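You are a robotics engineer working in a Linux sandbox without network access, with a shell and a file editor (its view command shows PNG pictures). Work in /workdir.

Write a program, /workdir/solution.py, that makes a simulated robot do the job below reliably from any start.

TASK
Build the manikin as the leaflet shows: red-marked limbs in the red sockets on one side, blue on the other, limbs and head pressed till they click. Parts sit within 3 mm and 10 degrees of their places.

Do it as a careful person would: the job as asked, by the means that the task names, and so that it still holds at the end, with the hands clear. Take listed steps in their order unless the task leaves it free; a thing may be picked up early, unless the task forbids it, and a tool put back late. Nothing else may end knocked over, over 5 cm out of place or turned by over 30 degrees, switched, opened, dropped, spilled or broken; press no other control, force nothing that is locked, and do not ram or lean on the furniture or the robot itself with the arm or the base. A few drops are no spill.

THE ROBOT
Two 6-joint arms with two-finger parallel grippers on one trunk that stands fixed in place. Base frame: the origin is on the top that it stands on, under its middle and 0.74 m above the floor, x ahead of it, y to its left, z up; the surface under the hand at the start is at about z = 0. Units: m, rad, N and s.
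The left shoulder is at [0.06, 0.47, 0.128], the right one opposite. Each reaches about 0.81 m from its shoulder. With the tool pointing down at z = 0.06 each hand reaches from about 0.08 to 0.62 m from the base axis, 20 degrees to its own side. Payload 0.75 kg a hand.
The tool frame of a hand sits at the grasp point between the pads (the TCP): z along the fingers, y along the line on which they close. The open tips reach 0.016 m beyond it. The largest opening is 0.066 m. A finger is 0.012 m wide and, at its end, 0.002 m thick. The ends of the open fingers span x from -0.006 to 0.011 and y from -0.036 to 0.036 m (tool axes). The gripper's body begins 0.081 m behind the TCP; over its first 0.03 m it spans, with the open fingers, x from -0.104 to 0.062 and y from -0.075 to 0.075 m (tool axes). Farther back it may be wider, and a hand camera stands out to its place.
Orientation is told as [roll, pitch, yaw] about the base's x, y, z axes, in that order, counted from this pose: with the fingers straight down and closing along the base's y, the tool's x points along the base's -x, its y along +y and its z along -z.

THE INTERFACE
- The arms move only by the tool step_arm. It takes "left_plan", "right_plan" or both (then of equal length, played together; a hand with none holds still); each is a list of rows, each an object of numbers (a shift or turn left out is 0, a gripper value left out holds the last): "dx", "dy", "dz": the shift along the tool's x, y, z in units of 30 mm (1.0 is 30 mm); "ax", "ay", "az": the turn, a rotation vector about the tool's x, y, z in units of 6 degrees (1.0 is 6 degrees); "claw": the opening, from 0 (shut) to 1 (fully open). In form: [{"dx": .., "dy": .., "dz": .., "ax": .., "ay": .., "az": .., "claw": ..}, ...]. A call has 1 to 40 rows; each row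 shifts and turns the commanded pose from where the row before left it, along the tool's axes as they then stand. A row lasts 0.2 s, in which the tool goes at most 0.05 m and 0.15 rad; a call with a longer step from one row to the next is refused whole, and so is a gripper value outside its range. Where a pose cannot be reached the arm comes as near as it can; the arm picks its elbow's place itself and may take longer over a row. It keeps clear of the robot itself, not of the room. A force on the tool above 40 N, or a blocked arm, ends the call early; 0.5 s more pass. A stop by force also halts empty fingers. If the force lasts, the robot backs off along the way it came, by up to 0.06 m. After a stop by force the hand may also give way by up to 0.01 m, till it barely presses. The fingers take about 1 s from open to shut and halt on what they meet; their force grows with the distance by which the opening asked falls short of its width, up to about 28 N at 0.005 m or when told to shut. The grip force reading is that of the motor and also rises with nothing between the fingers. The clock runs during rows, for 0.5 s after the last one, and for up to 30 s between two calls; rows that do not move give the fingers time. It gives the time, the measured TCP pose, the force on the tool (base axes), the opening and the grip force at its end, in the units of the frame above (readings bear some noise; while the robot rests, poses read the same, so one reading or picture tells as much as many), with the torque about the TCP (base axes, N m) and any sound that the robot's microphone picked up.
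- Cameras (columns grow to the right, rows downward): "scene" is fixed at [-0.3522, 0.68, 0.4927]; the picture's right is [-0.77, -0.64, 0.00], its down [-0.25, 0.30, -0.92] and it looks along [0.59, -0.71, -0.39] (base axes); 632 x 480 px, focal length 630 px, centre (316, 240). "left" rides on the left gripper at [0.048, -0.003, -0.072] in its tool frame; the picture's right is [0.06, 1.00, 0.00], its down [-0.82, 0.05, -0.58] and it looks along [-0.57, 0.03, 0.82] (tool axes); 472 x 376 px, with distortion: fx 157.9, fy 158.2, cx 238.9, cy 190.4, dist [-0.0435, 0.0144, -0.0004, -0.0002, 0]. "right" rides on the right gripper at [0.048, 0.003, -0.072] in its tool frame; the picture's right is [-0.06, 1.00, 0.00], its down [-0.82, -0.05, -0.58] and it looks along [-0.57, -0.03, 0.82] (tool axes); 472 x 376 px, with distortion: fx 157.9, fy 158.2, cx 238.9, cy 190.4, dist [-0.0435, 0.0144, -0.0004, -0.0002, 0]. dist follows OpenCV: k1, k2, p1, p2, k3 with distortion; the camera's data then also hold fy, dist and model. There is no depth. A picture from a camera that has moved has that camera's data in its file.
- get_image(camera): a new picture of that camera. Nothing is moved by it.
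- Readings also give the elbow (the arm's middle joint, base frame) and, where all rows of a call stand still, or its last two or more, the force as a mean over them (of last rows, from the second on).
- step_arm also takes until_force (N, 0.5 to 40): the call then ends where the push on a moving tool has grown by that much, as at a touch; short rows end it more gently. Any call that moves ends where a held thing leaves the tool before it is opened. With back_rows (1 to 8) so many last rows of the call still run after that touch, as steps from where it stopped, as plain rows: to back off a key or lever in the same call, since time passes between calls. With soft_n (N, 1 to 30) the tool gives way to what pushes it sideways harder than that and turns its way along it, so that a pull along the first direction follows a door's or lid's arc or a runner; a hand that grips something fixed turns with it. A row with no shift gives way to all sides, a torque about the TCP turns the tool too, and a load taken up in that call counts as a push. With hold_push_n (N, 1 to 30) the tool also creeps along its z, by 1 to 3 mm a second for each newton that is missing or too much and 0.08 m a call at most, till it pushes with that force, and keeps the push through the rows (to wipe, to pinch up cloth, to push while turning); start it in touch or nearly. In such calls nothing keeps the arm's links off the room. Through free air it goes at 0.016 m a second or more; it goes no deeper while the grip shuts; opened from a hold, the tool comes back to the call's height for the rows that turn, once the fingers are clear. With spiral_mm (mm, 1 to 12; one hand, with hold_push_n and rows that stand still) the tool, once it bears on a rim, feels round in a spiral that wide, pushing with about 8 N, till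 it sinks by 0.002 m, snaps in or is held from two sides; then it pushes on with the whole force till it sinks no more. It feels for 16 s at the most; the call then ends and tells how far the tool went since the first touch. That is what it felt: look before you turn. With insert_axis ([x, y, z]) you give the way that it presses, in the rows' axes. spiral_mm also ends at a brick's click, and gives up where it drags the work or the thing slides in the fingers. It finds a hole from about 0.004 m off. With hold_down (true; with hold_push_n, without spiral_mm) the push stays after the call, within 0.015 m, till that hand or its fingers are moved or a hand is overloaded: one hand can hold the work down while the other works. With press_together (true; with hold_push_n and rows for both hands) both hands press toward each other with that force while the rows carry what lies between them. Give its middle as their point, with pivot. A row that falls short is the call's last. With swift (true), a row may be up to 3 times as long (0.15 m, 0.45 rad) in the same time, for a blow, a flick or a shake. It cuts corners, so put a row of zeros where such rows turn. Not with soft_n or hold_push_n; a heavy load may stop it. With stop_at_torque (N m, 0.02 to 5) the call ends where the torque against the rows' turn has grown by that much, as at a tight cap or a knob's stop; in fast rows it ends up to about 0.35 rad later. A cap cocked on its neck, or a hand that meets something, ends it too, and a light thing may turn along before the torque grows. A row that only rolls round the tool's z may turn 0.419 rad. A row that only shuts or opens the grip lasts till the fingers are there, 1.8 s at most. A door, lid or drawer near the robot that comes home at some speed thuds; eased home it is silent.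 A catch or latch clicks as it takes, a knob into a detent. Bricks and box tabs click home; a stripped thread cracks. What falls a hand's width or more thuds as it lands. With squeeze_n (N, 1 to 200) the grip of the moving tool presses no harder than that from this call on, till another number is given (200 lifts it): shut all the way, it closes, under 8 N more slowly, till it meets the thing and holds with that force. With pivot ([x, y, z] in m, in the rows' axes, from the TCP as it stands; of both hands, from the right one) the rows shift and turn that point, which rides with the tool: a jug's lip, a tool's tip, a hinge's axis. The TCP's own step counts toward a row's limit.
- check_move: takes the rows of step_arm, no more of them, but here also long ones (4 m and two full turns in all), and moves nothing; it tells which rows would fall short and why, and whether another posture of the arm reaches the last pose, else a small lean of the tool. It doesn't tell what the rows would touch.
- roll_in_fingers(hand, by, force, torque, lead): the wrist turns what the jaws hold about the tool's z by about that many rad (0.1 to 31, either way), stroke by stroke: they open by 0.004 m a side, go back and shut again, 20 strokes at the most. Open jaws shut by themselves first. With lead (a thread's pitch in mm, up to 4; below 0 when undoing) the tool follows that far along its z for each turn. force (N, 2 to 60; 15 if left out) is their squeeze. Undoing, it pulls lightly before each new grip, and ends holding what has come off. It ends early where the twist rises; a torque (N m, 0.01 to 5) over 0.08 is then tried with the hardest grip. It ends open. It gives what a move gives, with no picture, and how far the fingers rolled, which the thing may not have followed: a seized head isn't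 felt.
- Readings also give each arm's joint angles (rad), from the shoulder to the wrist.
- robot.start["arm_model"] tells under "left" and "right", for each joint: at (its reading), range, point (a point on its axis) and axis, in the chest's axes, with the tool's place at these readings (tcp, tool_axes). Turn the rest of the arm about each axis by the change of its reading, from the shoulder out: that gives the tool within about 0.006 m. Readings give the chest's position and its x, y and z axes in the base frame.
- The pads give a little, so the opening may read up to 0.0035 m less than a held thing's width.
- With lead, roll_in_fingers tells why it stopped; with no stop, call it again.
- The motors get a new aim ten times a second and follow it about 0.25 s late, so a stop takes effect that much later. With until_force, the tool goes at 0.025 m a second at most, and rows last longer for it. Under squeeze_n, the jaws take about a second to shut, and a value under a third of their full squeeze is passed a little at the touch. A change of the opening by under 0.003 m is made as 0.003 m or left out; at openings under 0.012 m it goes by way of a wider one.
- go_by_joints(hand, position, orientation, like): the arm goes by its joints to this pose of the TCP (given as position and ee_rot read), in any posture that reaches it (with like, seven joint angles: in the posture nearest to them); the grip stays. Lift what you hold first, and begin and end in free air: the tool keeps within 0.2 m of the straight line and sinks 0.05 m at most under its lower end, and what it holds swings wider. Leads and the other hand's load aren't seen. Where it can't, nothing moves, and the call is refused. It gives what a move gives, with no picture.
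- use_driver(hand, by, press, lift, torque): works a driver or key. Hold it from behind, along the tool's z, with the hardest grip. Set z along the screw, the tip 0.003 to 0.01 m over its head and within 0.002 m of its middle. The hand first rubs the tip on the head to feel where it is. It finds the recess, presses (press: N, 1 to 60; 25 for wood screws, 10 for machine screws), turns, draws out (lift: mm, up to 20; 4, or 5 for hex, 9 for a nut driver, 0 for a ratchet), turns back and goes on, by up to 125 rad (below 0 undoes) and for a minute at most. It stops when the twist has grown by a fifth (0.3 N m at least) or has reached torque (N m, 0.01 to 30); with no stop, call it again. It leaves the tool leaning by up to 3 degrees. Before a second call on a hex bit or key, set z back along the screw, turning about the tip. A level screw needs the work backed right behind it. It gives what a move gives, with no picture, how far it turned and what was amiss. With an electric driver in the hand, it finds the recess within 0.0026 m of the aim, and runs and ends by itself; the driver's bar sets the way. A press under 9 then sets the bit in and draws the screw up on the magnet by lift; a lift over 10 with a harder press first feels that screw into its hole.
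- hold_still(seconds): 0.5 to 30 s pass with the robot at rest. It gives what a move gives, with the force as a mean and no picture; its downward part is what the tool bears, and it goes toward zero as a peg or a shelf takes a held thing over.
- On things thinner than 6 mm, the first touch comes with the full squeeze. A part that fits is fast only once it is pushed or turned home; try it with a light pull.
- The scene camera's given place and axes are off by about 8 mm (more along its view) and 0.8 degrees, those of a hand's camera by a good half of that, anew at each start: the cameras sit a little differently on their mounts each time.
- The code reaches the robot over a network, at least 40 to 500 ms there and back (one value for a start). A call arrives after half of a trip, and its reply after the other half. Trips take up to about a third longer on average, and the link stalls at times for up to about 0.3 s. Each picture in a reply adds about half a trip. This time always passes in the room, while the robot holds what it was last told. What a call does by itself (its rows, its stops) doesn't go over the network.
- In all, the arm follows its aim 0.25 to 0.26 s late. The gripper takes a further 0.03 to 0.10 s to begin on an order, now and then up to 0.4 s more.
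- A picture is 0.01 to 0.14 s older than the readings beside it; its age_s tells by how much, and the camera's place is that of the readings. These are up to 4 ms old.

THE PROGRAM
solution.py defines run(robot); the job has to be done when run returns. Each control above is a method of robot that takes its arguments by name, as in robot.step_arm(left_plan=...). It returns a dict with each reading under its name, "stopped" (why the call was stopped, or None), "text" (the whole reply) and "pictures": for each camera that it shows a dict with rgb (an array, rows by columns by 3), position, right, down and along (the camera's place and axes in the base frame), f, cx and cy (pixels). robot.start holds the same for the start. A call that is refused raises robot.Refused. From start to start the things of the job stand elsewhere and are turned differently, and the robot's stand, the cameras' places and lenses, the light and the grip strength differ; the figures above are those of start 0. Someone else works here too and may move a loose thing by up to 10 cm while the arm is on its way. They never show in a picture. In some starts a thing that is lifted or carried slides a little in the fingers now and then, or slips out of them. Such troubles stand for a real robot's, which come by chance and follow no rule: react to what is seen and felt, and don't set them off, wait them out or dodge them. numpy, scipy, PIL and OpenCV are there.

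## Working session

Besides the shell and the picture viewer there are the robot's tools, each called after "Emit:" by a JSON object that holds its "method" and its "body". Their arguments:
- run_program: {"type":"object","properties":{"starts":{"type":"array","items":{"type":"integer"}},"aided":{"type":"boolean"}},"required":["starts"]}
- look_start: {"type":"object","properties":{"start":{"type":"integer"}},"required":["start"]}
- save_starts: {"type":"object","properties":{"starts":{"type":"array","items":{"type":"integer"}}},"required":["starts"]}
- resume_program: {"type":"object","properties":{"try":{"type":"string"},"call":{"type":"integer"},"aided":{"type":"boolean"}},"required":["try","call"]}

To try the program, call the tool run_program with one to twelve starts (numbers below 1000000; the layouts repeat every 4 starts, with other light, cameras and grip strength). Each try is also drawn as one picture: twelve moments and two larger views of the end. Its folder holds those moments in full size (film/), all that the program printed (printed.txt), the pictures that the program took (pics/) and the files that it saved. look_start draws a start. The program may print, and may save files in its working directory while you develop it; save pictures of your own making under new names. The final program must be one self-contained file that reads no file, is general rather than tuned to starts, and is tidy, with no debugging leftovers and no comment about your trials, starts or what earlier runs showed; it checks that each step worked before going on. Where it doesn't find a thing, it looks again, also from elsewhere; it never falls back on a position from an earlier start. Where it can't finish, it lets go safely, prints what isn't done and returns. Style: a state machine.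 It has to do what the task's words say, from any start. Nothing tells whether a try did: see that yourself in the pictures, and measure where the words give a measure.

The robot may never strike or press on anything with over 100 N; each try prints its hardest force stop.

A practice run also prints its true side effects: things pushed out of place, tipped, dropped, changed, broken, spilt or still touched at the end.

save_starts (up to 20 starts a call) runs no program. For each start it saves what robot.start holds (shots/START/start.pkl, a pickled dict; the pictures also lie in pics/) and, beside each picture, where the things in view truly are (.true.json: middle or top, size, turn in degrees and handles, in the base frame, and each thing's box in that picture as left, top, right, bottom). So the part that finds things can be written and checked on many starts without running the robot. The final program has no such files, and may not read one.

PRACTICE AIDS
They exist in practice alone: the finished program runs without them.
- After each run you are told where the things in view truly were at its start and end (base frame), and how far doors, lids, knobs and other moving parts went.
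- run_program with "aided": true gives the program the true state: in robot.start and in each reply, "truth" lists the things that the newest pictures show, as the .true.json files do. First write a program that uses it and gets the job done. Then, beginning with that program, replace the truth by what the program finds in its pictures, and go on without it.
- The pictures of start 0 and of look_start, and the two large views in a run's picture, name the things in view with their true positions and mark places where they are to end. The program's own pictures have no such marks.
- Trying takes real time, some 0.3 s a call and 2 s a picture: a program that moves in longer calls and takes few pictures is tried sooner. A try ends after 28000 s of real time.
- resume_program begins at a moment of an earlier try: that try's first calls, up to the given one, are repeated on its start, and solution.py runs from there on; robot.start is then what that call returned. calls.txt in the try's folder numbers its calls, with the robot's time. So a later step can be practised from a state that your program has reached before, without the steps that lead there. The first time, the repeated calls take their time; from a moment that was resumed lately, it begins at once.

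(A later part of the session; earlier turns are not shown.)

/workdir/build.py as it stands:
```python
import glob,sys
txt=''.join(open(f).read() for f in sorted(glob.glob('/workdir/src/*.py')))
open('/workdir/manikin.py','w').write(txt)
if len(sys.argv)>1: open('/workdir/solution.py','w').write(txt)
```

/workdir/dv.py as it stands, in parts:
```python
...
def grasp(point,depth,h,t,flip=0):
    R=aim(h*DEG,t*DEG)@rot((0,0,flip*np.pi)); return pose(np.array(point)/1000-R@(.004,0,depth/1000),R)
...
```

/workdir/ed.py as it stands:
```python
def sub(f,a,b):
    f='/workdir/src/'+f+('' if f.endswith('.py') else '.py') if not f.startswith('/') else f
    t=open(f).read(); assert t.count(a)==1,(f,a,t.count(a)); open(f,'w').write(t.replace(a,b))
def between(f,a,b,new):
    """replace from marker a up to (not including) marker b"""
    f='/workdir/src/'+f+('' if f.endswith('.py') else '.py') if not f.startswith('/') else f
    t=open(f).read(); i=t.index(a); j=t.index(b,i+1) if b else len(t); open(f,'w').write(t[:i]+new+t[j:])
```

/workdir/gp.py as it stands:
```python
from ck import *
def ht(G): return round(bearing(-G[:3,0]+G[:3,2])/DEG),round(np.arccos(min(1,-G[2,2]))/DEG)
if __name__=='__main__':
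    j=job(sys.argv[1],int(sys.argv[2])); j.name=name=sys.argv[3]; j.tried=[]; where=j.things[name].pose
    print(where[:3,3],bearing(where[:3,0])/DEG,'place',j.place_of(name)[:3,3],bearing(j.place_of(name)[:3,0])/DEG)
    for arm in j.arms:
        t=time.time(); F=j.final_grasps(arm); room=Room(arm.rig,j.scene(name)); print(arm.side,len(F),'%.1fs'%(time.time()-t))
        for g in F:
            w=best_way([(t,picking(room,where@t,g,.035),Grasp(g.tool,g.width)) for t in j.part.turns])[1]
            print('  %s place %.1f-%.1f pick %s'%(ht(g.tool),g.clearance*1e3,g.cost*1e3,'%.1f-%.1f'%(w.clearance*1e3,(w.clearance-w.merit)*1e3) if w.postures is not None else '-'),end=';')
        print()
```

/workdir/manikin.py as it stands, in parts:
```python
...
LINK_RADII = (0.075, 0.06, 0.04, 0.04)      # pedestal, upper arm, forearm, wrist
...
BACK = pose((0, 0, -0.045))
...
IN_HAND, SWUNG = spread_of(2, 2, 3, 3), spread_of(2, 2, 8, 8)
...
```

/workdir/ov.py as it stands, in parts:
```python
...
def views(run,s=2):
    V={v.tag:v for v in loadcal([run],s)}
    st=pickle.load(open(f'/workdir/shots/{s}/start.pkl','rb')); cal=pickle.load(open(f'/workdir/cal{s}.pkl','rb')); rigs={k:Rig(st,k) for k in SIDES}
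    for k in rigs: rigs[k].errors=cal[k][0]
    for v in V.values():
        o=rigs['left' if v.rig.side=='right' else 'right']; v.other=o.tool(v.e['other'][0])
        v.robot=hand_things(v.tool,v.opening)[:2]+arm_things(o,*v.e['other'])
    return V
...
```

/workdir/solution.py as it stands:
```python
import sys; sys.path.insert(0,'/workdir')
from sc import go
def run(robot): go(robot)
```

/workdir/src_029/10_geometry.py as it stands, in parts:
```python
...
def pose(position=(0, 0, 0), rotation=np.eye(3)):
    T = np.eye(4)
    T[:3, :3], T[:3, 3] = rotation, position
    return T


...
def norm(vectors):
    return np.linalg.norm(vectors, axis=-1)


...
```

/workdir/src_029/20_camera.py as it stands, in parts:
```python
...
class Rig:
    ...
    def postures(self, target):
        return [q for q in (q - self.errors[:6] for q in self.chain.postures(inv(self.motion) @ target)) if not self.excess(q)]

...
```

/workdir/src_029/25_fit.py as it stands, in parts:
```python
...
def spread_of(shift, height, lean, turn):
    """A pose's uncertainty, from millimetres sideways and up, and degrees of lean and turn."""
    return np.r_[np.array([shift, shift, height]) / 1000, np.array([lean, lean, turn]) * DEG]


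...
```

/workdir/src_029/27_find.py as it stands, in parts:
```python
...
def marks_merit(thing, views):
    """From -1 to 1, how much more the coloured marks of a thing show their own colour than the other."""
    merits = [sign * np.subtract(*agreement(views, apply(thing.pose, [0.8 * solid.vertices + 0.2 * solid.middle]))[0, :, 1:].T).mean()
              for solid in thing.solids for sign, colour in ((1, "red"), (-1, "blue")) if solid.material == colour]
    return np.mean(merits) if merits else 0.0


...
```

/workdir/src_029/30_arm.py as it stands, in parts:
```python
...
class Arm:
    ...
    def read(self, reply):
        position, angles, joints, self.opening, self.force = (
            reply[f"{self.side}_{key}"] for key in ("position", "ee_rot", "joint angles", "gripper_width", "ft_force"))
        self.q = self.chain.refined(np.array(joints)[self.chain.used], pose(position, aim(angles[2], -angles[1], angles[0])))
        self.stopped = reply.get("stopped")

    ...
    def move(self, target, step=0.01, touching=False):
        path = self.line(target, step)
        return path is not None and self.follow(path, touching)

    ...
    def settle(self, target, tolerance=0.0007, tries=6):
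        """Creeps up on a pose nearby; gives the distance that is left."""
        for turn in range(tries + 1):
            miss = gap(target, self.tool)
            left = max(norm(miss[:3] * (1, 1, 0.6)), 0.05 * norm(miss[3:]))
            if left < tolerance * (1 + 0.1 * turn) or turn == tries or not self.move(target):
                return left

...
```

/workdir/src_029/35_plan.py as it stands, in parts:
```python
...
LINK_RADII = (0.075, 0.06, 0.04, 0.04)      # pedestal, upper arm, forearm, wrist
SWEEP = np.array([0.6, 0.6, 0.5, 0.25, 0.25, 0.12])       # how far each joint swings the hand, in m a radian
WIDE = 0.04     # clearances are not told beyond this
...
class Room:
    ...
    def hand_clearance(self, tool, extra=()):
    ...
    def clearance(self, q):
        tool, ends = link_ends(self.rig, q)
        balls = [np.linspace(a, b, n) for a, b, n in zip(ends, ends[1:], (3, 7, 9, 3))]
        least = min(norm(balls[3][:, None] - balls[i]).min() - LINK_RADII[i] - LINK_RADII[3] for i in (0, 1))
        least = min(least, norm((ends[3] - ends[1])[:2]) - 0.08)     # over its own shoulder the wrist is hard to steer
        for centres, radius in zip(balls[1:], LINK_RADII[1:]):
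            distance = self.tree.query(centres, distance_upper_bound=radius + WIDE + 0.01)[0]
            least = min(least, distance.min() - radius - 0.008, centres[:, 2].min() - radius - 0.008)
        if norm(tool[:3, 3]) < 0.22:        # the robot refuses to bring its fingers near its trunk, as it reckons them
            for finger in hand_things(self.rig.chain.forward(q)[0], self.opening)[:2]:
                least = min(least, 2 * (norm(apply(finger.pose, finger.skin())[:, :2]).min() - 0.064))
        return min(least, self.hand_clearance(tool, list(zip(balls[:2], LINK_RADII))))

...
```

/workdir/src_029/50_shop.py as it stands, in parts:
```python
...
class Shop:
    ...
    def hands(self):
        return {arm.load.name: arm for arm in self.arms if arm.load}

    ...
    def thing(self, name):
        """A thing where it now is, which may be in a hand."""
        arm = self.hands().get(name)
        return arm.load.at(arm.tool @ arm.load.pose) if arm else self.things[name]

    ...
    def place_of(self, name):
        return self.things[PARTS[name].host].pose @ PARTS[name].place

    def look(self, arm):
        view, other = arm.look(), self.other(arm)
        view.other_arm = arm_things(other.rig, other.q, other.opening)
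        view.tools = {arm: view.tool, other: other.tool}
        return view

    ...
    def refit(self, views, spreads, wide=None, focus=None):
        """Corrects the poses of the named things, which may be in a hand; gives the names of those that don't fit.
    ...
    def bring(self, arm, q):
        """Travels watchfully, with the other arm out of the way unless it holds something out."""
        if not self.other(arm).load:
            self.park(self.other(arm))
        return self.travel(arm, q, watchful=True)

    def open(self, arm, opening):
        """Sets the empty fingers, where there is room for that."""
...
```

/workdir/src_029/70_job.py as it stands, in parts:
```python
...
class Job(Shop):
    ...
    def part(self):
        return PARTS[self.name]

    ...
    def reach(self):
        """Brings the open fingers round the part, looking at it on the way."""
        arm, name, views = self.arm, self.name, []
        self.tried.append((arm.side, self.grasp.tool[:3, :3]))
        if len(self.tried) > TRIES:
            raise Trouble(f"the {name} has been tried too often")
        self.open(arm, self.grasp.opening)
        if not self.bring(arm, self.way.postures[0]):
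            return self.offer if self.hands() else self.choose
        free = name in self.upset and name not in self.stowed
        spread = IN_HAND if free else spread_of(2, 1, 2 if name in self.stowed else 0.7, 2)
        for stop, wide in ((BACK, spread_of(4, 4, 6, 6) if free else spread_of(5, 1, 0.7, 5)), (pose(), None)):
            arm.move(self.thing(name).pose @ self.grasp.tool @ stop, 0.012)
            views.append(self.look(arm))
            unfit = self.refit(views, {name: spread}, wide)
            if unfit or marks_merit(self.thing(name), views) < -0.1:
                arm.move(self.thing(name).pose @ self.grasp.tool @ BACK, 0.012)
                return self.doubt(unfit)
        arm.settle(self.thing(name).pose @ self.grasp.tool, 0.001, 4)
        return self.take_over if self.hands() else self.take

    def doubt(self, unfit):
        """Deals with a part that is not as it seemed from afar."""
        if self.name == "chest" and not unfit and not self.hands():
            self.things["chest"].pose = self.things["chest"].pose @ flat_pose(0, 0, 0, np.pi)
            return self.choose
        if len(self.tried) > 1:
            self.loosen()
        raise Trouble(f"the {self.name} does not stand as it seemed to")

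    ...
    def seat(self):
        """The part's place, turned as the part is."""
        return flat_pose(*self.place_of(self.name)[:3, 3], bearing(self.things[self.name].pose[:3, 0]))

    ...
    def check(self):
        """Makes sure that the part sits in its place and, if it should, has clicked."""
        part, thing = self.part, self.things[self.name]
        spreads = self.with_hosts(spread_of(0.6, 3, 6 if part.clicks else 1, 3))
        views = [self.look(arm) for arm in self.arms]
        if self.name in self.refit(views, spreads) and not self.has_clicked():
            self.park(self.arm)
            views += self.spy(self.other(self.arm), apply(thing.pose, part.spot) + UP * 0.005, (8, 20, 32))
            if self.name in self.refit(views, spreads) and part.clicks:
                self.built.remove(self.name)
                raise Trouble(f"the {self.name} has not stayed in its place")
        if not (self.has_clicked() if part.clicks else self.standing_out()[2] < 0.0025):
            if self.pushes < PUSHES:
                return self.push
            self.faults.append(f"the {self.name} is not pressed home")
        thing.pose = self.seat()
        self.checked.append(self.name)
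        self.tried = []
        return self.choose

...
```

```bash
cd /workdir && export OMP_NUM_THREADS=1 && cat > /tmp/e.py <<'E'
from ed import *
sub('35_plan','''SWEEP = np.array(''','''PEDESTAL_RADIUS = 0.12      # low down, the robot refuses to bring a hand nearer to its pedestal's axis
SWEEP = np.array(''')
sub('35_plan','''        return min(least, self.hand_clearance(tool, list(zip(balls[:2], LINK_RADII))))''','''        return min(least, self.hand_clearance(tool, [(balls[0][:2], PEDESTAL_RADIUS), *zip(balls[:2], LINK_RADII)]))''')
between('70_job','''        self.open(arm, self.grasp.opening)
        if not self.bring(''','''    def doubt(''','''        anew = self.offer if self.hands() else self.choose
        self.open(arm, self.grasp.opening)
        if not self.bring(arm, self.way.postures[0]):
            return anew
        free = name in self.upset and name not in self.stowed
        spread = IN_HAND if free else spread_of(2, 1, 2 if name in self.stowed else 0.7, 2)
        for stop, wide in ((BACK, spread_of(4, 4, 6, 6) if free else spread_of(5, 1, 0.7, 5)), (pose(), None)):
            if not arm.move(self.grasping() @ stop, 0.012):
                break
            views.append(self.look(arm))
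            unfit = self.refit(views, {name: spread}, wide)
            if unfit or not self.hands() and marks_merit(self.thing(name), views) < -0.1:
                arm.move(self.grasping() @ BACK, 0.012)
                return self.doubt(unfit)
        else:
            if arm.settle(self.grasping(), 0.001, 4) < 0.004:
                return self.take_over if self.hands() else self.take
        arm.move(self.grasping() @ BACK, 0.012)
        return anew

    def grasping(self):
        """The tool's pose at which the fingers are round the part."""
        return self.thing(self.name).pose @ self.grasp.tool

''')
sub('70_job','''        thing.pose = self.seat()
        self.checked''','''        thing.pose = self.place_of(self.name) if part.holder else self.seat()
        self.checked''')
E
PYTHONPATH=. python /tmp/e.py && python build.py && (timeout 280 python rl.py 0 8 > /tmp/a.txt & timeout 280 python rl.py 8 16 > /tmp/b.txt; wait; cat /tmp/a.txt /tmp/b.txt)
python - <<'E'
import glob,re,numpy as np
L=[]
for f in glob.glob('/workdir/runs/02[6-9]_*/out.txt'):
    T=open(f).read().splitlines()
    for a,b in zip(T,T[1:]):
        if a.strip().startswith('settle') and re.match(r'#\d+ take',b):
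            v=np.array(a.split('[')[1].split(']')[0].split(),float); L.append((max(np.linalg.norm(v[:3]*(1,1,.6)),50*np.radians(np.linalg.norm(v[3:]))),f,b))
L.sort(reverse=True); print(len(L)); [print(x) for x in L[:12]]
E
```

```text
     NO ROUTE left 2s
0 16s sq l ['red leg tight 1.7']
1 13s sq l ['red leg tight 1.6']
     NO ROUTE left 2s
2 40s sq l ['red leg tight 1.5', 'waist 1 passes']
3 18s sq l ['red leg tight 2.2', 'pelvis tight 1.3']
     NO ROUTE left 2s
4 24s sq l ['red leg tight 1.6', 'pelvis 1 passes']
5 22s sq l ['red leg tight 1.5', 'pelvis tight 2.1', 'chest 1 passes']
     NO ROUTE left 2s
6 38s sq l ['red leg tight 2.2', 'pelvis tight 1.2', 'red arm 2 passes']
     NO ROUTE left 2s
7 48s sq l ['red leg tight 2.2', 'pelvis 1 passes', 'red arm 2 passes']
8 22s sq l ['red leg tight 1.5', 'pelvis 1 passes']
     NO ROUTE left 2s
9 15s sq l ['red leg tight 2.3']
10 14s sq l ['red leg tight 1.6']
     NO ROUTE left 2s
11 53s sq l ['red leg tight 2.2', 'waist 1 passes', 'red arm 1 passes']
12 21s sq l ['red leg tight 1.6', 'pelvis 1 passes']
13 15s sq l ['red leg tight 2.2', 'pelvis tight 1.3']
14 14s sq l ['red leg tight 1.6']
15 14s sq l ['red leg tight 1.6']
353
(np.float64(19.579591415553082), '/workdir/runs/029_start36/out.txt', '#446 take waist t864 real970 w52.1 ')
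(np.float64(18.635085188965462), '/workdir/runs/029_start36/out.txt', '#553 take waist t1115 real1204 w51.5 ')
(np.float64(11.318568814121333), '/workdir/runs/029_start43/out.txt', '#545 take chest t1122 real1188 w66.1 ')
(np.float64(5.173934672954424), '/workdir/runs/029_start37/out.txt', '#514 take neck t856 real1024 w38.2 ')
(np.float64(3.8544000830219995), '/workdir/runs/028_start30/out.txt', '#317 take pelvis t544 real764 w56.4 ')
(np.float64(3.555615277276213), '/workdir/runs/026_start2/out.txt', '#319 take pelvis t568 real426 w56.8 ')
(np.float64(3.4969129242805006), '/workdir/runs/027_start22/out.txt', '#94 take red leg t192 real199 w43.0 ')
(np.float64(3.289741631192334), '/workdir/runs/029_start38/out.txt', '#846 take_over blue arm t1524 real2102 w37.6 ')
(np.float64(3.2649655434629015), '/workdir/runs/029_start39/out.txt', '#324 take pelvis t642 real750 w57.1 ')
(np.float64(3.2050585018061684), '/workdir/runs/026_start7/out.txt', '#325 take chest t611 real449 w59.8 ')
(np.float64(3.124675983202098), '/workdir/runs/027_start22/out.txt', '#395 take_over waist t744 real734 w51.6 ')
(np.float64(3.0740852297878796), '/workdir/runs/027_start24/out.txt', '#900 take_over chest t1934 real1696 w59.5 ')
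```

```bash
cd /workdir && export OMP_NUM_THREADS=1 && grep -B6 -A7 "^#514 take" runs/029_start37/out.txt; grep -B6 -A3 "^#317 take" runs/028_start30/out.txt; cat hv.py; cat src_029/*.py > manikin.py; (timeout 280 python rl.py 0 8 > /tmp/a.txt & timeout 280 python rl.py 8 16 > /tmp/b.txt; wait; cat /tmp/a.txt /tmp/b.txt); python build.py
```

```text
#498 reach neck t825 real1000 w47.1 left final h180 t28 m3.1 q[1.6 0.7 1.1 -0.5 1.5 2.1]
    move #507 l [0.1 1.1 1.1 -0.4 -0.2 0.3] F [0.2 -16.1 -1.8] w38.2 
   fit neck 508 0.43/39 [3. -0.3 -2.6 2.1 -2.2 0.1] vs truth [1.8 0.3 -1.1] yaw 105 tilt 3.0/0
    move #509 l [-0.3 -1.  6.8 -0.6 0. -0.1] F [-0.7 -0.2 4.1] w38.2 
   fit neck 508,510 0.45/93 [0.1 0.1 -0.2 0.7 -0.9 -0.1] vs truth [1.8 0.4 -1.3] yaw 104 tilt 4.1/0
    settle 4 [4.2 3. -0.6 0.6 0.1 0.4]
#514 take neck t856 real1024 w38.2 
      #515 t857 l {'squeeze_n': 200} F [-0.8, 9.6, 0.1] w 0.0177
    move #516 l [-0.4 0.8 -6.  0.4 0.2 0.2] F [0. -1. -6.] w17.7 
      #517 t861 l {'squeeze_n': 200} F [-1.1, -0.4, -5.5] w 0.0177
    move #518 l [0.3 -0.8 1.6 -0.  0.1 -0.3] F [-0.7 0.7 -5.5] w17.7 
   rising neck 0.26
   fit neck 519 0.41/57 [-0.8 -0.1 0.9 -0.4 -0.2 -0.7] vs truth [0.8 -0.7 -0.3] yaw 103 tilt 4.1/0
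#519 carry neck t863 real1032 w17.7 
#300 reach pelvis t509 real728 w65.6 left final h0 t48 m3.8 q[1.2 0.2 2.1 1.5 0.4 -1.9]
    move #310 l [-1.8 0.8 -2.9 0.5 -0.1 -0.1] F [0.2 -2.5 -1.8] w56.4 
   fit pelvis 311 0.39/67 [-1.2 -1.4 -0.3 0.  0.3 0. ] vs truth [-1.3 -0. -0.3] yaw -1 tilt 0.3/0
    move #312 l [3.7 -0.9 3.9 -0.7 -0.  0.3] F [-1.3 6.5 4.3] w56.4 
   fit pelvis 311,313 0.37/149 [-0.5 -0.6 -0.6 -0.  0.2 -0.3] vs truth [-1.7 -0.6 -0.9] yaw -2 tilt 0.5/0
    settle 4 [0.6 2.8 -4.3 0.7 0.1 0.5]
#317 take pelvis t544 real764 w56.4 
      #318 t546 l {'squeeze_n': 200} F [2.5, -5.6, -0.2] w 0.0378
    move #319 l [-0.2 1.2 -2.6 0.5 -0. -0.1] F [0.3 -3.5 -5.3] w37.8 
      #320 t550 l {'squeeze_n': 200} F [0.6, -1.7, -5.0] w 0.0378
# planning-only dry run of pick / offer / carry
from gp import *
def teleport(j):
    def travel(arm,q,watchful=False):
        room=j.room(arm); t=time.time(); c=room.route(room.porch(arm.q),room.porch(q))
        if c is None: print('     NO ROUTE',arm.side,'%.0fs'%(time.time()-t)); return False
        arm.q=q; return True
    j.travel=travel
    for a in j.arms:
        a.settle=lambda *x,**k:0; a.move=lambda *x,**k:True
        a.grip=lambda o,a=a,**k:setattr(a,'opening',min(o,.066))
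def dry(j,say=print,skip=False):
    """plans the present part; gives number of handovers or None"""
    teleport(j); t=time.time(); passes=0
    for a in j.arms: a.q=a.rig.postures(outlook(a.rig,*ASIDE))[0]
    try:
        if skip:
            T=j.tiers; j.tiers=lambda a:islice(T(a),1,None); j.choose(); j.tiers=T
        else: j.choose()
        while passes<7:
            a=j.arm; g=j.grasp; j.tried.append((a.side,g.tool[:3,:3]))
            say('   %s %s %s at %s %s c%.1f m%.1f %.0fs'%(j.name,a.side,'final' if g.final else 'spare',f1(1000*g.tool[:3,3]),ht(g.tool),j.way.clearance*1e3,j.way.merit*1e3,time.time()-t),f1(1000*j.thing(j.name).pose[:3,3]))
            a.opening=min(g.opening,.066); 
            if not j.bring(a,j.way.postures[0]):
                (j.offer if j.hands() else j.choose)(); continue
            o=j.other(a); a.q=j.way.postures[3]; a.load=j.things[j.name].at(inv(g.tool)); a.opening=g.width-.002; j.held=g; j.carries=0; j.loosen()
            if o.load: o.load=None; o.opening+=.007; o.q=o.rig.solve(o.tool@BACK,o.q)
            if j.carry()==j.align:
                j.things[j.name].pose=j.place_of(j.name)@j.turn; j.built.append(j.name); j.checked.append(j.name); j.tried=[]; a.load=None; return passes
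            passes+=1; nx=j.regrasp()()
            if j.arm.load is None and not j.hands(): say('     stood',f1(1000*j.things[j.name].pose[:3,3]))
    except Trouble as e: say('   TROUBLE',e,'%.0fs'%(time.time()-t))
    for a in j.arms: a.load=None
if __name__=='__main__':
    j=job(sys.argv[1],int(sys.argv[2]))
    for _ in range(int(os.environ.get("N",9))):
        if len(j.built)==9: break
        if dry(j,skip=len(sys.argv)>3) is None:
            j.things[j.name].pose=j.place_of(j.name); j.built.append(j.name); j.tried=[]
     NO ROUTE left 1s
0 15s sq l ['red leg tight 1.7']
1 12s sq l ['red leg tight 1.6']
     NO ROUTE left 1s
2 38s sq l ['red leg tight 1.5', 'waist 1 passes']
3 16s sq l ['red leg tight 2.2', 'pelvis tight 1.3']
     NO ROUTE left 2s
4 23s sq l ['red leg tight 1.6', 'pelvis 1 passes']
5 13s sq l ['red leg tight 1.5', 'pelvis tight 2.1']
     NO ROUTE left 1s
6 34s sq l ['red leg tight 2.2', 'pelvis tight 1.2', 'red arm 2 passes']
     NO ROUTE left 2s
7 46s sq l ['red leg tight 2.2', 'pelvis 1 passes', 'red arm 2 passes']
8 20s sq l ['red leg tight 1.5', 'pelvis 1 passes']
     NO ROUTE left 2s
9 13s sq l ['red leg tight 2.3']
10 13s sq l ['red leg tight 1.6']
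     NO ROUTE left 2s
11 50s sq l ['red leg tight 2.2', 'waist 1 passes', 'red arm 1 passes']
12 20s sq l ['red leg tight 1.6', 'pelvis 1 passes']
13 14s sq l ['red leg tight 2.2', 'pelvis tight 1.3']
14 11s sq l ['red leg tight 1.6']
15 12s sq l ['red leg tight 1.6']
```

```bash
cd /workdir && sed -i 's/if arm.settle(self.grasping(), 0.001, 4) < 0.004:/if arm.settle(self.grasping(), 0.001, 4) < 0.007:/' src/70_job.py && cat src/15_shapes.py src/17_models.py
```

```text
# ---------------------------------------------------------------- convex solids

class Solid:
    """A convex body of one material."""

    def __init__(self, vertices, material):
        self.vertices, self.material = np.asarray(vertices, float), material
        hull = ConvexHull(self.vertices)
        self.facets, self.volume = hull.equations, hull.volume
        self.planes = self.facets[np.unique(self.facets.round(6), axis=0, return_index=True)[1]]
        this, corner = np.nonzero(hull.neighbors > np.arange(len(self.facets))[:, None])
        self.edge_facets = np.c_[this, hull.neighbors[this, corner]]
        self.edges = np.c_[hull.simplices[this, (corner + 1) % 3], hull.simplices[this, (corner + 2) % 3]]
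        self.middle = (self.vertices.min(0) + self.vertices.max(0)) / 2
        self.radius = norm(self.vertices - self.middle).max()

    def distance(self, points):
        """A lower bound of the distance of each point; below zero inside."""
        return (points @ self.planes[:, :3].T + self.planes[:, 3]).max(-1)

    def outline(self, eye, spacing):
        """Points on the outline seen from the eye, an angle of spacing apart, with outward normals."""
        front = (self.facets[:, :3] @ eye + self.facets[:, 3] > 0)[self.edge_facets]
        ends = self.edges[front[:, 0] != front[:, 1]]
        a, b = self.vertices[ends[:, 0]], self.vertices[ends[:, 1]]
        normals = np.cross(unit(a - eye), unit(b - eye))
        spans = norm(normals) / spacing
        normals = unit(normals) * np.sign((normals * (a - self.vertices.mean(0))).sum(1))[:, None]
        total = np.cumsum(spans)
        marks = np.arange(0.5, spans.sum())
        k = np.searchsorted(total, marks)
        share = ((total[k] - marks) / spans[k])[:, None]
        return a[k] + share * (b[k] - a[k]), normals[k]

    def entry(self, eye, directions):
        """How far each unit ray from the eye runs till it enters; infinite if it misses."""
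        out = np.full(len(directions), np.inf)
        near = np.flatnonzero(norm(np.cross(directions, self.middle - eye)) < self.radius)
        if len(near):
            slope = directions[near] @ self.planes[:, :3].T + 1e-12
            run = -(self.planes[:, :3] @ eye + self.planes[:, 3]) / slope
            enter, leave = np.where(slope < 0, run, 0).max(1), np.where(slope > 0, run, np.inf).min(1)
            out[near] = np.where(enter < leave, enter, np.inf)
        return out

    @lru_cache(200)
    def surface(self, spacing):
        """Points that cover the surface."""
        a, b = self.vertices[self.edges[:, 0]], self.vertices[self.edges[:, 1]]
        shares = np.linspace(0, 1, int(norm(b - a).max() / spacing) + 2)[:, None, None]
        axes = [np.arange(low, high + spacing, spacing) for low, high in zip(self.vertices.min(0), self.vertices.max(0))]
        grid = np.stack(np.meshgrid(*axes), -1).reshape(-1, 3)
        heights = grid @ self.planes[:, :3].T + self.planes[:, 3]
        depth = heights.max(1)
        skin = (grid - depth[:, None] * self.planes[heights.argmax(1), :3])[(depth <= 0) & (depth > -spacing)]
        points = np.vstack([(a + shares * (b - a)).reshape(-1, 3), skin])
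        return points[np.unique(np.round(points / spacing), axis=0, return_index=True)[1]]


def loft(rings, at=(0, 0, 0), sides=24):
    """Vertices of a stack of ellipses, each given as (z, radius) or (z, x radius, y radius)."""
    turn = np.arange(sides) * 2 * np.pi / sides
    return np.vstack([np.c_[ring[1] * np.cos(turn), ring[-1] * np.sin(turn), np.full(sides, ring[0])]
                      for ring in rings]) + at


def block(slices, at=(0, 0, 0)):
    """Vertices of a stack of rectangles, each given as (z, half length in x, half length in y)."""
    return np.array([(i * x, j * y, z) for z, x, y in slices for i in (-1, 1) for j in (-1, 1)], float) + at


def ball(centre, radius):
    return loft([(radius * np.sin(a), radius * np.cos(a)) for a in np.linspace(-80, 80, 9) * DEG], centre, 18)


def barrel(start, end, rings):
    """Vertices of a loft along the line from start to end; a ring's z is its share of that line."""
    line = np.subtract(end, start)
    z = unit(line)
    x = unit(np.cross([0, 1, 0], z))
    body = loft([(ring[0] * norm(line), *ring[1:]) for ring in rings], sides=18)
    return body @ np.array([x, np.cross(z, x), z]) + start


# ---------------------------------------------------------------- the shapes of the job, in millimetres
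# A part's frame has x towards the manikin's blue side, y towards its back and z up.

def solids(*pieces):
    return [Solid(np.asarray(vertices) / 1000, material) for vertices, material in pieces]


def patch(x, y, z, half_x, half_y):
    return block([(z - 0.1, half_x, half_y), (z + 0.1, half_x, half_y)], (x, y, 0))


def disc(x, y, z, *radii):
    return loft([(z - 0.1, *radii), (z + 0.1, *radii)], (x, y, 0), 18)


def cuboid(x, y, z):
    return [(a, b, c) for a in x for b in y for c in z]


def peg(half_x, half_y, length):
    return block([(0, half_x, half_y), (1 - length, half_x, half_y), (-length, half_x - 1, half_y - 1)])


def foot():
    turns = np.linspace(0, np.pi / 2, 4)
    return [(side * (8.5 - radius + (radius - inset) * np.cos(a)), y + way * (radius - inset) * np.sin(a), z)
            for y, way, radius in ((-13.2, -1, 6.8), (8.4, 1, 5.6)) for side in (-1, 1) for a in turns
            for z, inset in ((0, 1.2), (1.2, 0), (7.5, 0), (8.7, 1.2))]


def leg_shape(ankle, knee, hip, colour):
    return solids((peg(5.1, 9, 12), "wood"), (foot(), "wood"),
                  (ball(ankle, 6.6), "wood"), (ball(knee, 8.5), "wood"), (ball(hip, 10.9), "wood"),
                  (barrel(ankle, knee, [(0.06, 6), (0.35, 8.5), (0.68, 10.1), (0.92, 8.5)]), "wood"),
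                  (barrel(knee, hip, [(0.08, 8.6), (0.35, 10.9), (0.68, 12.7), (0.88, 10.8)]), "wood"),
                  (disc(0, -11.1, 8.8, 4.4), colour))


def arm_shape(shoulder, elbow, wrist, tip, colour):
    return solids((peg(3.3, 3.9, 14.5), "peg"), (loft([(0, 6.9), (4.8, 6.9)], sides=18), colour),
                  (ball(shoulder, 9.5), "wood"), (ball(elbow, 6.4), "wood"), (ball(wrist, 5), "wood"),
                  (barrel(shoulder, elbow, [(0.15, 7.1), (0.38, 8.1), (0.65, 7.3), (0.93, 5.9)]), "wood"),
                  (barrel(elbow, wrist, [(0.07, 5.9), (0.3, 7.3), (0.62, 6.4), (0.94, 4.6)]), "wood"),
                  (barrel(wrist, tip, [(0.1, 4.1), (0.45, 6.9), (1, 3.2)]), "wood"))


def holder_shape(post):
    return solids((block([(0, 75, 35), (20, 75, 35)]), "holder"),
                  (block([(20, 8.8, 11.9), (105, 8.8, 11.9)], (post, 0, 0)), "holder"))


JOINTS = {"red leg": np.array([(0, 5.9, 14.6), (0.4, 2.9, 72.1), (0.7, 3.5, 127.9)]),
          "blue leg": np.array([(-0.1, 6.2, 15.3), (-4.3, -6.4, 74.5), (-15.7, 12.9, 128.4)]),
          "red arm": np.array([(-2, -0.8, 9.8), (-50.3, -0.3, 30.8), (-60.9, 0.1, 76.7), (-58.6, -0.4, 103.5)]),
          "blue arm": np.array([(8.5, -1.7, 9.6), (52.7, 1.1, -17), (48.9, -10.1, -63.5), (46.2, -17.3, -88.8)])}
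SHAPES = {
    "stand": solids((loft([(0, 69.9), (16.5, 69.9), (19.5, 66.9)], sides=48), "base"),
                    (loft([(19.5, 3.2), (154, 3.2)], sides=12), "metal"),
                    (loft([(154, 5.7), (160, 5.7)], sides=18), "metal"),
                    (block([(160, 2.5, 2.5), (295, 2.5, 2.5), (297, 1.2, 1.2)]), "metal"),
                    (patch(-19.4, -4.5, 19.5, 4.8, 8.8), "hole"), (patch(34.1, -12.6, 19.5, 4.8, 8.8), "hole"),
                    (disc(-18.8, -37.7, 19.5, 5), "red"), (disc(33.8, -45.9, 19.5, 5), "blue")),
    "leaflet": solids((cuboid((-210, 210), (-97, 97), [0]) + cuboid((-210, 210), (50, 60), [265]), "paper")),
    "red holder": holder_shape(-40),
    "blue holder": holder_shape(40),
    "red leg": leg_shape(*JOINTS["red leg"], "red"),
    "blue leg": leg_shape(*JOINTS["blue leg"], "blue"),
    "pelvis": solids((loft([(0, 28.1, 18), (4.5, 32.3, 20.2), (17.6, 31, 19.4), (32, 23.8, 14.8)]), "wood"),
                     (patch(0, 0, 32, 2.5, 2.5), "hole")),
    "waist": solids((loft([(0, 12.8), (4.7, 16.6), (9, 17.3), (13.3, 16.6), (18, 12.8)]), "wood"),
                    (disc(0, 0, 18, 3.3), "hole")),
    "chest": solids((loft([(0, 24.5, 12.2), (16, 33.8, 17.2), (30.5, 40.1, 20.6), (43, 43.4, 21.5)]), "wood"),
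                    (loft([(43, 20.8, 20.7), (50, 21, 19.6), (55, 18.1, 16.7), (58, 9.1, 9.8)]), "wood"),
                    (disc(-33.1, 0, 43, 8.8, 11), "red"), (disc(33.1, 0, 43, 8.8, 11), "blue"), (patch(0, 0, 58, 2.5, 2.5), "hole"),
                    (patch(-33.1, 0, 43, 3.3, 4.4), "hole"), (patch(33.1, 0, 43, 3.3, 4.4), "hole")),
    "neck": solids((loft([(0, 8.3), (2.7, 9.9), (12.3, 10.1), (15, 8.8)]), "wood"), (disc(0, 0, 15, 3.3), "hole")),
    "head": solids((loft([(0, 9.6), (4, 12.5), (9, 14.4), (15, 15.7), (22, 16.2), (28, 15.3), (33, 13.4), (37.3, 9.5), (40, 2.6)]),
                    "wood")),
    "red arm": arm_shape(*JOINTS["red arm"], "red"),
    "blue arm": arm_shape(*JOINTS["blue arm"], "blue"),
}

# The hand in its tool frame; a finger as it stands when shut, on the side of +y.
FINGER = solids((cuboid((-0.5, 10), (0.5, 2.5), [16]) + cuboid((-20, 21), (5.5, 22), [-41]), "robot"),
                (cuboid((-20, 21), (5.5, 22), [-41]) + cuboid((-27, 32), (7, 25), (-52, -62))
                 + cuboid((-20, 23), (7, 25), [-81]), "robot"))
PALM = solids((cuboid((-22, 26), (-75, 75), (-105, -80)), "robot"),
              (cuboid((-38, 31), (-28, 28), (-165, -90)), "robot"),
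              (cuboid((-106, -38), (-22, 22), (-140, -84)), "robot"))
HAND_CAMERA = solids((cuboid((26, 62), (-12, 12), (-92, -68)), "robot"))
TRUNK = solids((loft([(0, 48), (55, 48), (110, 38)]), "robot"),
               (barrel((0, 0, 80), (-260, 0, 700), [(0, 24), (1, 24)]), "robot"))


class Thing:
    """Solids that move as one, and where they are believed to be."""

    def __init__(self, name, shape, where=pose(), spacing=0.004):
        self.name, self.solids, self.pose, self.spacing = name, shape, where, spacing

    @property
    def corners(self):
        return np.vstack([solid.vertices for solid in self.solids])

    @property
    def middle(self):
        return (self.corners.min(0) + self.corners.max(0)) / 2

    @property
    def radius(self):
        return norm(self.corners - self.middle).max()

    def at(self, where):
        return Thing(self.name, self.solids, where, self.spacing)

    def distance(self, points):
        local = apply(inv(self.pose), points)
        return np.min([solid.distance(local) for solid in self.solids], 0)

    def skin(self):
        """Points all over it, in its own frame."""
        return np.vstack([solid.surface(self.spacing) for solid in self.solids])


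def joined(thing, others):
    """The thing with the others as parts of it."""
    parts = [Solid(apply(inv(thing.pose) @ other.pose, solid.vertices), solid.material) for other in others for solid in other.solids]
    return Thing(thing.name, thing.solids + parts, thing.pose)


def finger_poses(opening):
    return [pose((0, sign * opening / 2, 0), np.diag([1, sign, 1])) for sign in (1, -1)]


def hand_things(tool, opening):
    return [Thing("finger", FINGER, tool @ T, 0.008) for T in finger_poses(opening)] + [Thing("palm", PALM, tool, 0.012)]
```

```bash
cd /workdir && cat src/20_camera.py
```

```text
# ---------------------------------------------------------------- pictures and calibration

# How far a rig may be from what is told: each joint's zero, the camera on its mount, and the arm's foot on the table.
RIG_SPREAD = np.r_[[2 * DEG] * 6, [0.005] * 3, [0.6 * DEG] * 3, [0.002] * 3, [0.25 * DEG] * 3]


class Rig:
    """An arm with its camera: what the readings say, and how the truth differs from that."""

    def __init__(self, start, side):
        self.side = side
        self.chain = Chain(start, side)
        self.told_mount = inv(self.chain.tool) @ told_pose(start["pictures"][side])
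        self.limits = self.chain.limits + (0.06, -0.06)
        self.limits[2, 0] = 0.45        # the elbow stays bent
        self.cast = np.zeros(2)         # the tint of the light and the camera
        self.correct(np.zeros_like(RIG_SPREAD))

    def correct(self, errors):
        self.errors = errors
        self.mount = nudged(self.told_mount, errors[6:12])
        self.motion = nudged(pose(self.chain.points[1]), errors[12:]) @ pose(-self.chain.points[1])
        self.true = self.chain.changed(errors[:6], self.motion)

    def tool(self, q):
        return self.true.forward(q)[0]

    def solve(self, target, near):
        """The joint readings at which the tool truly is at the target, or None; no joint goes farther past a limit."""
        q = self.true.solve(target, near)
        return q if q is not None and self.excess(q) <= self.excess(near) else None

    def excess(self, q):
        return np.abs(q - np.clip(q, *self.limits.T)).max()

    def postures(self, target):
        return [q for q in (q - self.errors[:6] for q in self.chain.postures(inv(self.motion) @ target)) if not self.excess(q)]

    def camera_jacobian(self, q):
        """How the camera's pose changes with the errors."""
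        T, points, axes = self.true.forward(q)
        eye, R = (T @ self.mount)[:3, 3], T[:3, :3]
        J = np.zeros((6, len(self.errors)))
        J[:3, :6], J[3:, :6] = np.cross(axes, eye - points).T, axes.T
        J[:3, 6:9], J[3:, 9:12] = R, R
        J[:, 12:], J[:3, 15:] = np.eye(6), np.cross(np.eye(3), eye - self.chain.points[1]).T
        return J


def told_pose(picture):
    return pose(picture["position"], axes_matrix([picture[k] for k in ("right", "down", "along")]))


class View:
    """One picture of a hand camera."""

    def __init__(self, picture, rig, q, opening):
        self.rig, self.opening = rig, opening
        self.rgb = np.asarray(picture["rgb"], np.uint8)
        self.size = np.array(self.rgb.shape[1::-1])
        self.focal = np.array([picture["f"], picture.get("fy", picture["f"])])
        self.centre = np.array([picture["cx"], picture["cy"]]) - 0.5
        self.dist = np.array(picture.get("dist", np.zeros(5)), float)
        self.q = rig.chain.refined(q, told_pose(picture) @ inv(rig.told_mount))
        red, green, blue = np.moveaxis(self.rgb.astype(np.float32), -1, 0)
        self.colour = np.dstack([(red + green + blue) / 3, 1.5 * (red - green), green - blue])
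        self.maps, self.other_arm = {}, []
        self.tools = {}     # where each hand was
        self.then = {}      # for things in a hand, what takes them back to where they were
        self.place()

    def place(self):
        self.tool = self.rig.tool(self.q)
        self.pose = self.tool @ self.rig.mount
        self.fingers = hand_things(self.tool, self.opening)[:2]

    def pixels(self, points):
        """Pixel places of points given in the camera's frame."""
        depth = np.maximum(points[..., 2], 0.2 * norm(points[..., :2]) + 1e-6)
        x, y = points[..., 0] / depth, points[..., 1] / depth
        k1, k2, p1, p2, k3 = self.dist
        r = x * x + y * y
        s = np.minimum(r, 4.0)
        radial = 1 + s * (k1 + s * (k2 + s * k3))
        return np.stack([x * radial + 2 * p1 * x * y + p2 * (r + 2 * x * x),
                         y * radial + 2 * p2 * x * y + p1 * (r + 2 * y * y)], -1) * self.focal + self.centre

    def project(self, points):
        return self.pixels(apply(inv(self.pose), points))

    def contains(self, points, margin=5):
        local = apply(inv(self.pose), points)
        pixels = self.pixels(local)
        return (local[..., 2] > 0.01) & (pixels > margin).all(-1) & (pixels < self.size - 1 - margin).all(-1)

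    def rays(self, pixels):
        """Directions of pixels in the camera's frame."""
        flat = ((np.asarray(pixels, float) - self.centre) / self.focal).reshape(-1, 1, 2)
        flat = cv2.undistortPoints(flat, np.eye(3), self.dist)[:, 0]
        return unit(np.c_[flat, np.ones(len(flat))])


def free_pixels(view, things, margin=0):
    """1 where none of the things shows, nor anything within so many pixels of them."""
    mask = np.ones(view.rgb.shape[:2], np.uint8)
    for thing in things:
        for solid in thing.solids:
            points = apply(inv(view.pose) @ thing.pose, solid.surface(thing.spacing))
            if points[:, 2].max() > 0:
                corners = cv2.convexHull(view.pixels(points[points[:, 2] > 0]).astype(np.float32))
                cv2.fillConvexPoly(mask, np.round(corners).astype(np.int32), 0)
    return cv2.erode(mask, np.ones((2 * margin + 1,) * 2))


def find_features(view):
    sift = cv2.SIFT_create(1200, contrastThreshold=0.012, enable_precise_upscale=True)
    points, looks = sift.detectAndCompute(cv2.cvtColor(view.rgb, cv2.COLOR_RGB2GRAY), free_pixels(view, view.fingers, 8))
    if len(points) < 10:
        return None
    pixels = np.array([point.pt for point in points])
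    return pixels, view.rays(pixels), np.sqrt(looks / looks.sum(1, keepdims=True))


def match_features(first, second, baseline, slack):
    """Index pairs of features that look alike and whose rays, given in the base frame, miss each other by less than an angle."""
    (rays, looks), (other_rays, other_looks) = first, second
    planes = unit(np.cross(baseline, rays))
    meeting = (np.abs(planes @ other_rays.T) < slack) & (other_rays @ baseline < (rays @ baseline)[:, None] + slack)
    likeness = np.where(meeting, looks @ other_looks.T, 0.7)
    best = likeness.argmax(1)
    top = -np.partition(-likeness, 1, axis=1)[:, :2]
    mutual = likeness.argmax(0)[best] == np.arange(len(best))
    i = np.flatnonzero(mutual & (1 - top[:, 0] < 0.5 * (1 - top[:, 1])))
    return zip(i, best[i])


def feature_tracks(views, features, slack):
    """Sightings of points that show in several views: view index, point index, pixel, ray."""
    parent = {}

    def root(key):
        while parent.setdefault(key, key) != key:
            key = parent[key]
        return key

    turned = [(rays @ view.pose[:3, :3].T, looks) for view, (_, rays, looks) in zip(views, features)]
    for i, view in enumerate(views):
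        for j, other in enumerate(views[:i]):
            if view.pose[:3, 2] @ other.pose[:3, 2] > 0.2:
                for a, b in match_features(turned[i], turned[j], unit((other.pose - view.pose)[:3, 3]), slack):
                    parent[root((i, a))] = root((j, b))
    groups = {}
    for key in list(parent):
        groups.setdefault(root(key), []).append(key)
    tracks = [g for g in groups.values() if 3 <= len(g) == len({i for i, _ in g})]
    return [np.array(column) for column in zip(*[
        (i, n, features[i][0][k], features[i][1][k]) for n, track in enumerate(tracks) for i, k in track])]


def calibrate(views, rigs):
    """Finds the rigs' errors from features that show in several views; tells whether enough of them agree."""
    found = [(view, features) for view, features in zip(views, map(find_features, views)) if features]
    views, features, count = [view for view, _ in found], [features for _, features in found], 0
    for slack, scales in ((0.2, (16, 8, 4, 2, 1, 0.5)), (0.015, (1, 0.5, 0.4))):
        sightings = feature_tracks(views, features, slack)
        count = adjust(views, rigs, sightings, scales) if sightings else 0
    for rig in rigs:
        if count > 400:
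            rig.cast = measure_cast([view for view in views if view.rig is rig])
        else:
            rig.correct(np.zeros_like(RIG_SPREAD))
    return count > 400


def adjust(views, rigs, sightings, scales):
    """Bundle adjustment, forgiving misses of ever fewer pixels; gives the number of sightings that fit."""
    seen_by, point, pixels, rays = sightings
    cameras = np.array([view.pose for view in views])
    n_views, n_points, n_seen = len(views), point.max() + 1, len(point)
    first = np.unique(point, return_index=True)[1]
    anchors = cameras[seen_by[first], :3, 3]
    directions = np.einsum("nij,nj->ni", cameras[seen_by[first], :3, :3], rays[first])
    groups = [np.flatnonzero(seen_by == i) for i in range(n_views)]

    def misses(offsets):
        local = np.einsum("nji,nj->ni", cameras[seen_by, :3, :3], offsets)
        out = np.empty((n_seen, 2))
        for view, group in zip(views, groups):
            out[group] = view.pixels(local[group]) - pixels[group]
        return out

    def offsets_at(nearness):
        return directions[point] + nearness[point, None] * (anchors[point] - cameras[seen_by, :3, 3])

    trials = np.array([0.1, 0.3, 0.6, 1, 1.5, 2, 3, 4, 6, 8])
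    costs = [np.bincount(point, np.minimum(norm(misses(offsets_at(np.full(n_points, t)))), 40)) for t in trials]
    nearness = trials[np.argmin(costs, 0)]

    size = len(RIG_SPREAD)
    n_free = 6 * n_views + size * len(rigs)
    wobble = np.r_[[0.0003] * 3, [0.06 * DEG] * 3]
    spread = np.tile(RIG_SPREAD, len(rigs))
    lines = np.arange(2 * n_seen).reshape(-1, 2, 1)

    def blocks(values, index, width):
        places = index[:, None, None] * values.shape[2] + np.arange(values.shape[2])
        line, place = np.broadcast_arrays(lines, places)
        return sparse.csr_matrix((values.ravel(), (line.ravel(), place.ravel())), (2 * n_seen, width))

    for scale in np.repeat(scales, 4):
        offsets = offsets_at(nearness)
        miss = misses(offsets)
        weight = (norm(miss) < 5 * scale) / np.sqrt(1 + (norm(miss) / scale) ** 2) / 0.4
        slope = np.stack([misses(offsets + 1e-6 * e) - miss for e in np.eye(3)], -1) * 1e6 * weight[:, None, None]
        across = unit(np.cross(directions, [0.3, 0.2, 1.0]))
        across = np.stack([across, np.cross(directions, across)], -1)
        baseline = anchors[point] - cameras[seen_by, :3, 3]
        A = blocks(np.concatenate([-slope * nearness[point, None, None], np.cross(slope, offsets[:, None])], -1),
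                   seen_by, n_free)
        B = blocks(slope @ np.concatenate([across[point], baseline[..., None]], -1), point, 3 * n_points)
        residual = (miss * weight[:, None]).ravel()
        D = (B.T @ B + sparse.diags(np.tile([9, 9, 0.25], n_points))).tobsr((3, 3))
        D.data = np.linalg.inv(D.data)
        AB = A.T @ B
        H = (A.T @ A - AB @ D @ AB.T).toarray()
        g = A.T @ residual - AB @ (D @ (B.T @ residual))

        ties, slack = np.zeros((6 * n_views, n_free)), np.zeros(6 * n_views)
        for i, view in enumerate(views):
            rows, at = slice(6 * i, 6 * i + 6), 6 * n_views + size * rigs.index(view.rig)
            ties[rows, rows] = np.diag(1 / wobble)
            ties[rows, at:at + size] = -view.rig.camera_jacobian(view.q) / wobble[:, None]
            slack[rows] = gap(cameras[i], view.pose) / wobble
        H += ties.T @ ties + np.diag(np.r_[np.zeros(6 * n_views), spread ** -2])
        g += ties.T @ slack + np.r_[np.zeros(6 * n_views), np.concatenate([r.errors for r in rigs]) / spread ** 2]

        step = -np.linalg.solve(H, g)
        moves = -(D @ (B.T @ residual + AB.T @ step)).reshape(-1, 3)
        directions = directions + np.einsum("nij,nj->ni", across, moves[:, :2])
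        nearness = np.clip(nearness + moves[:, 2], -0.1, 15)
        for rig, change in zip(rigs, step[6 * n_views:].reshape(-1, size)):
            rig.correct(rig.errors + change)
        for i, view in enumerate(views):
            cameras[i] = nudged(cameras[i], step[6 * i:6 * i + 6])
            view.place()
    return int((norm(misses(offsets_at(nearness))) < 1).sum())
```

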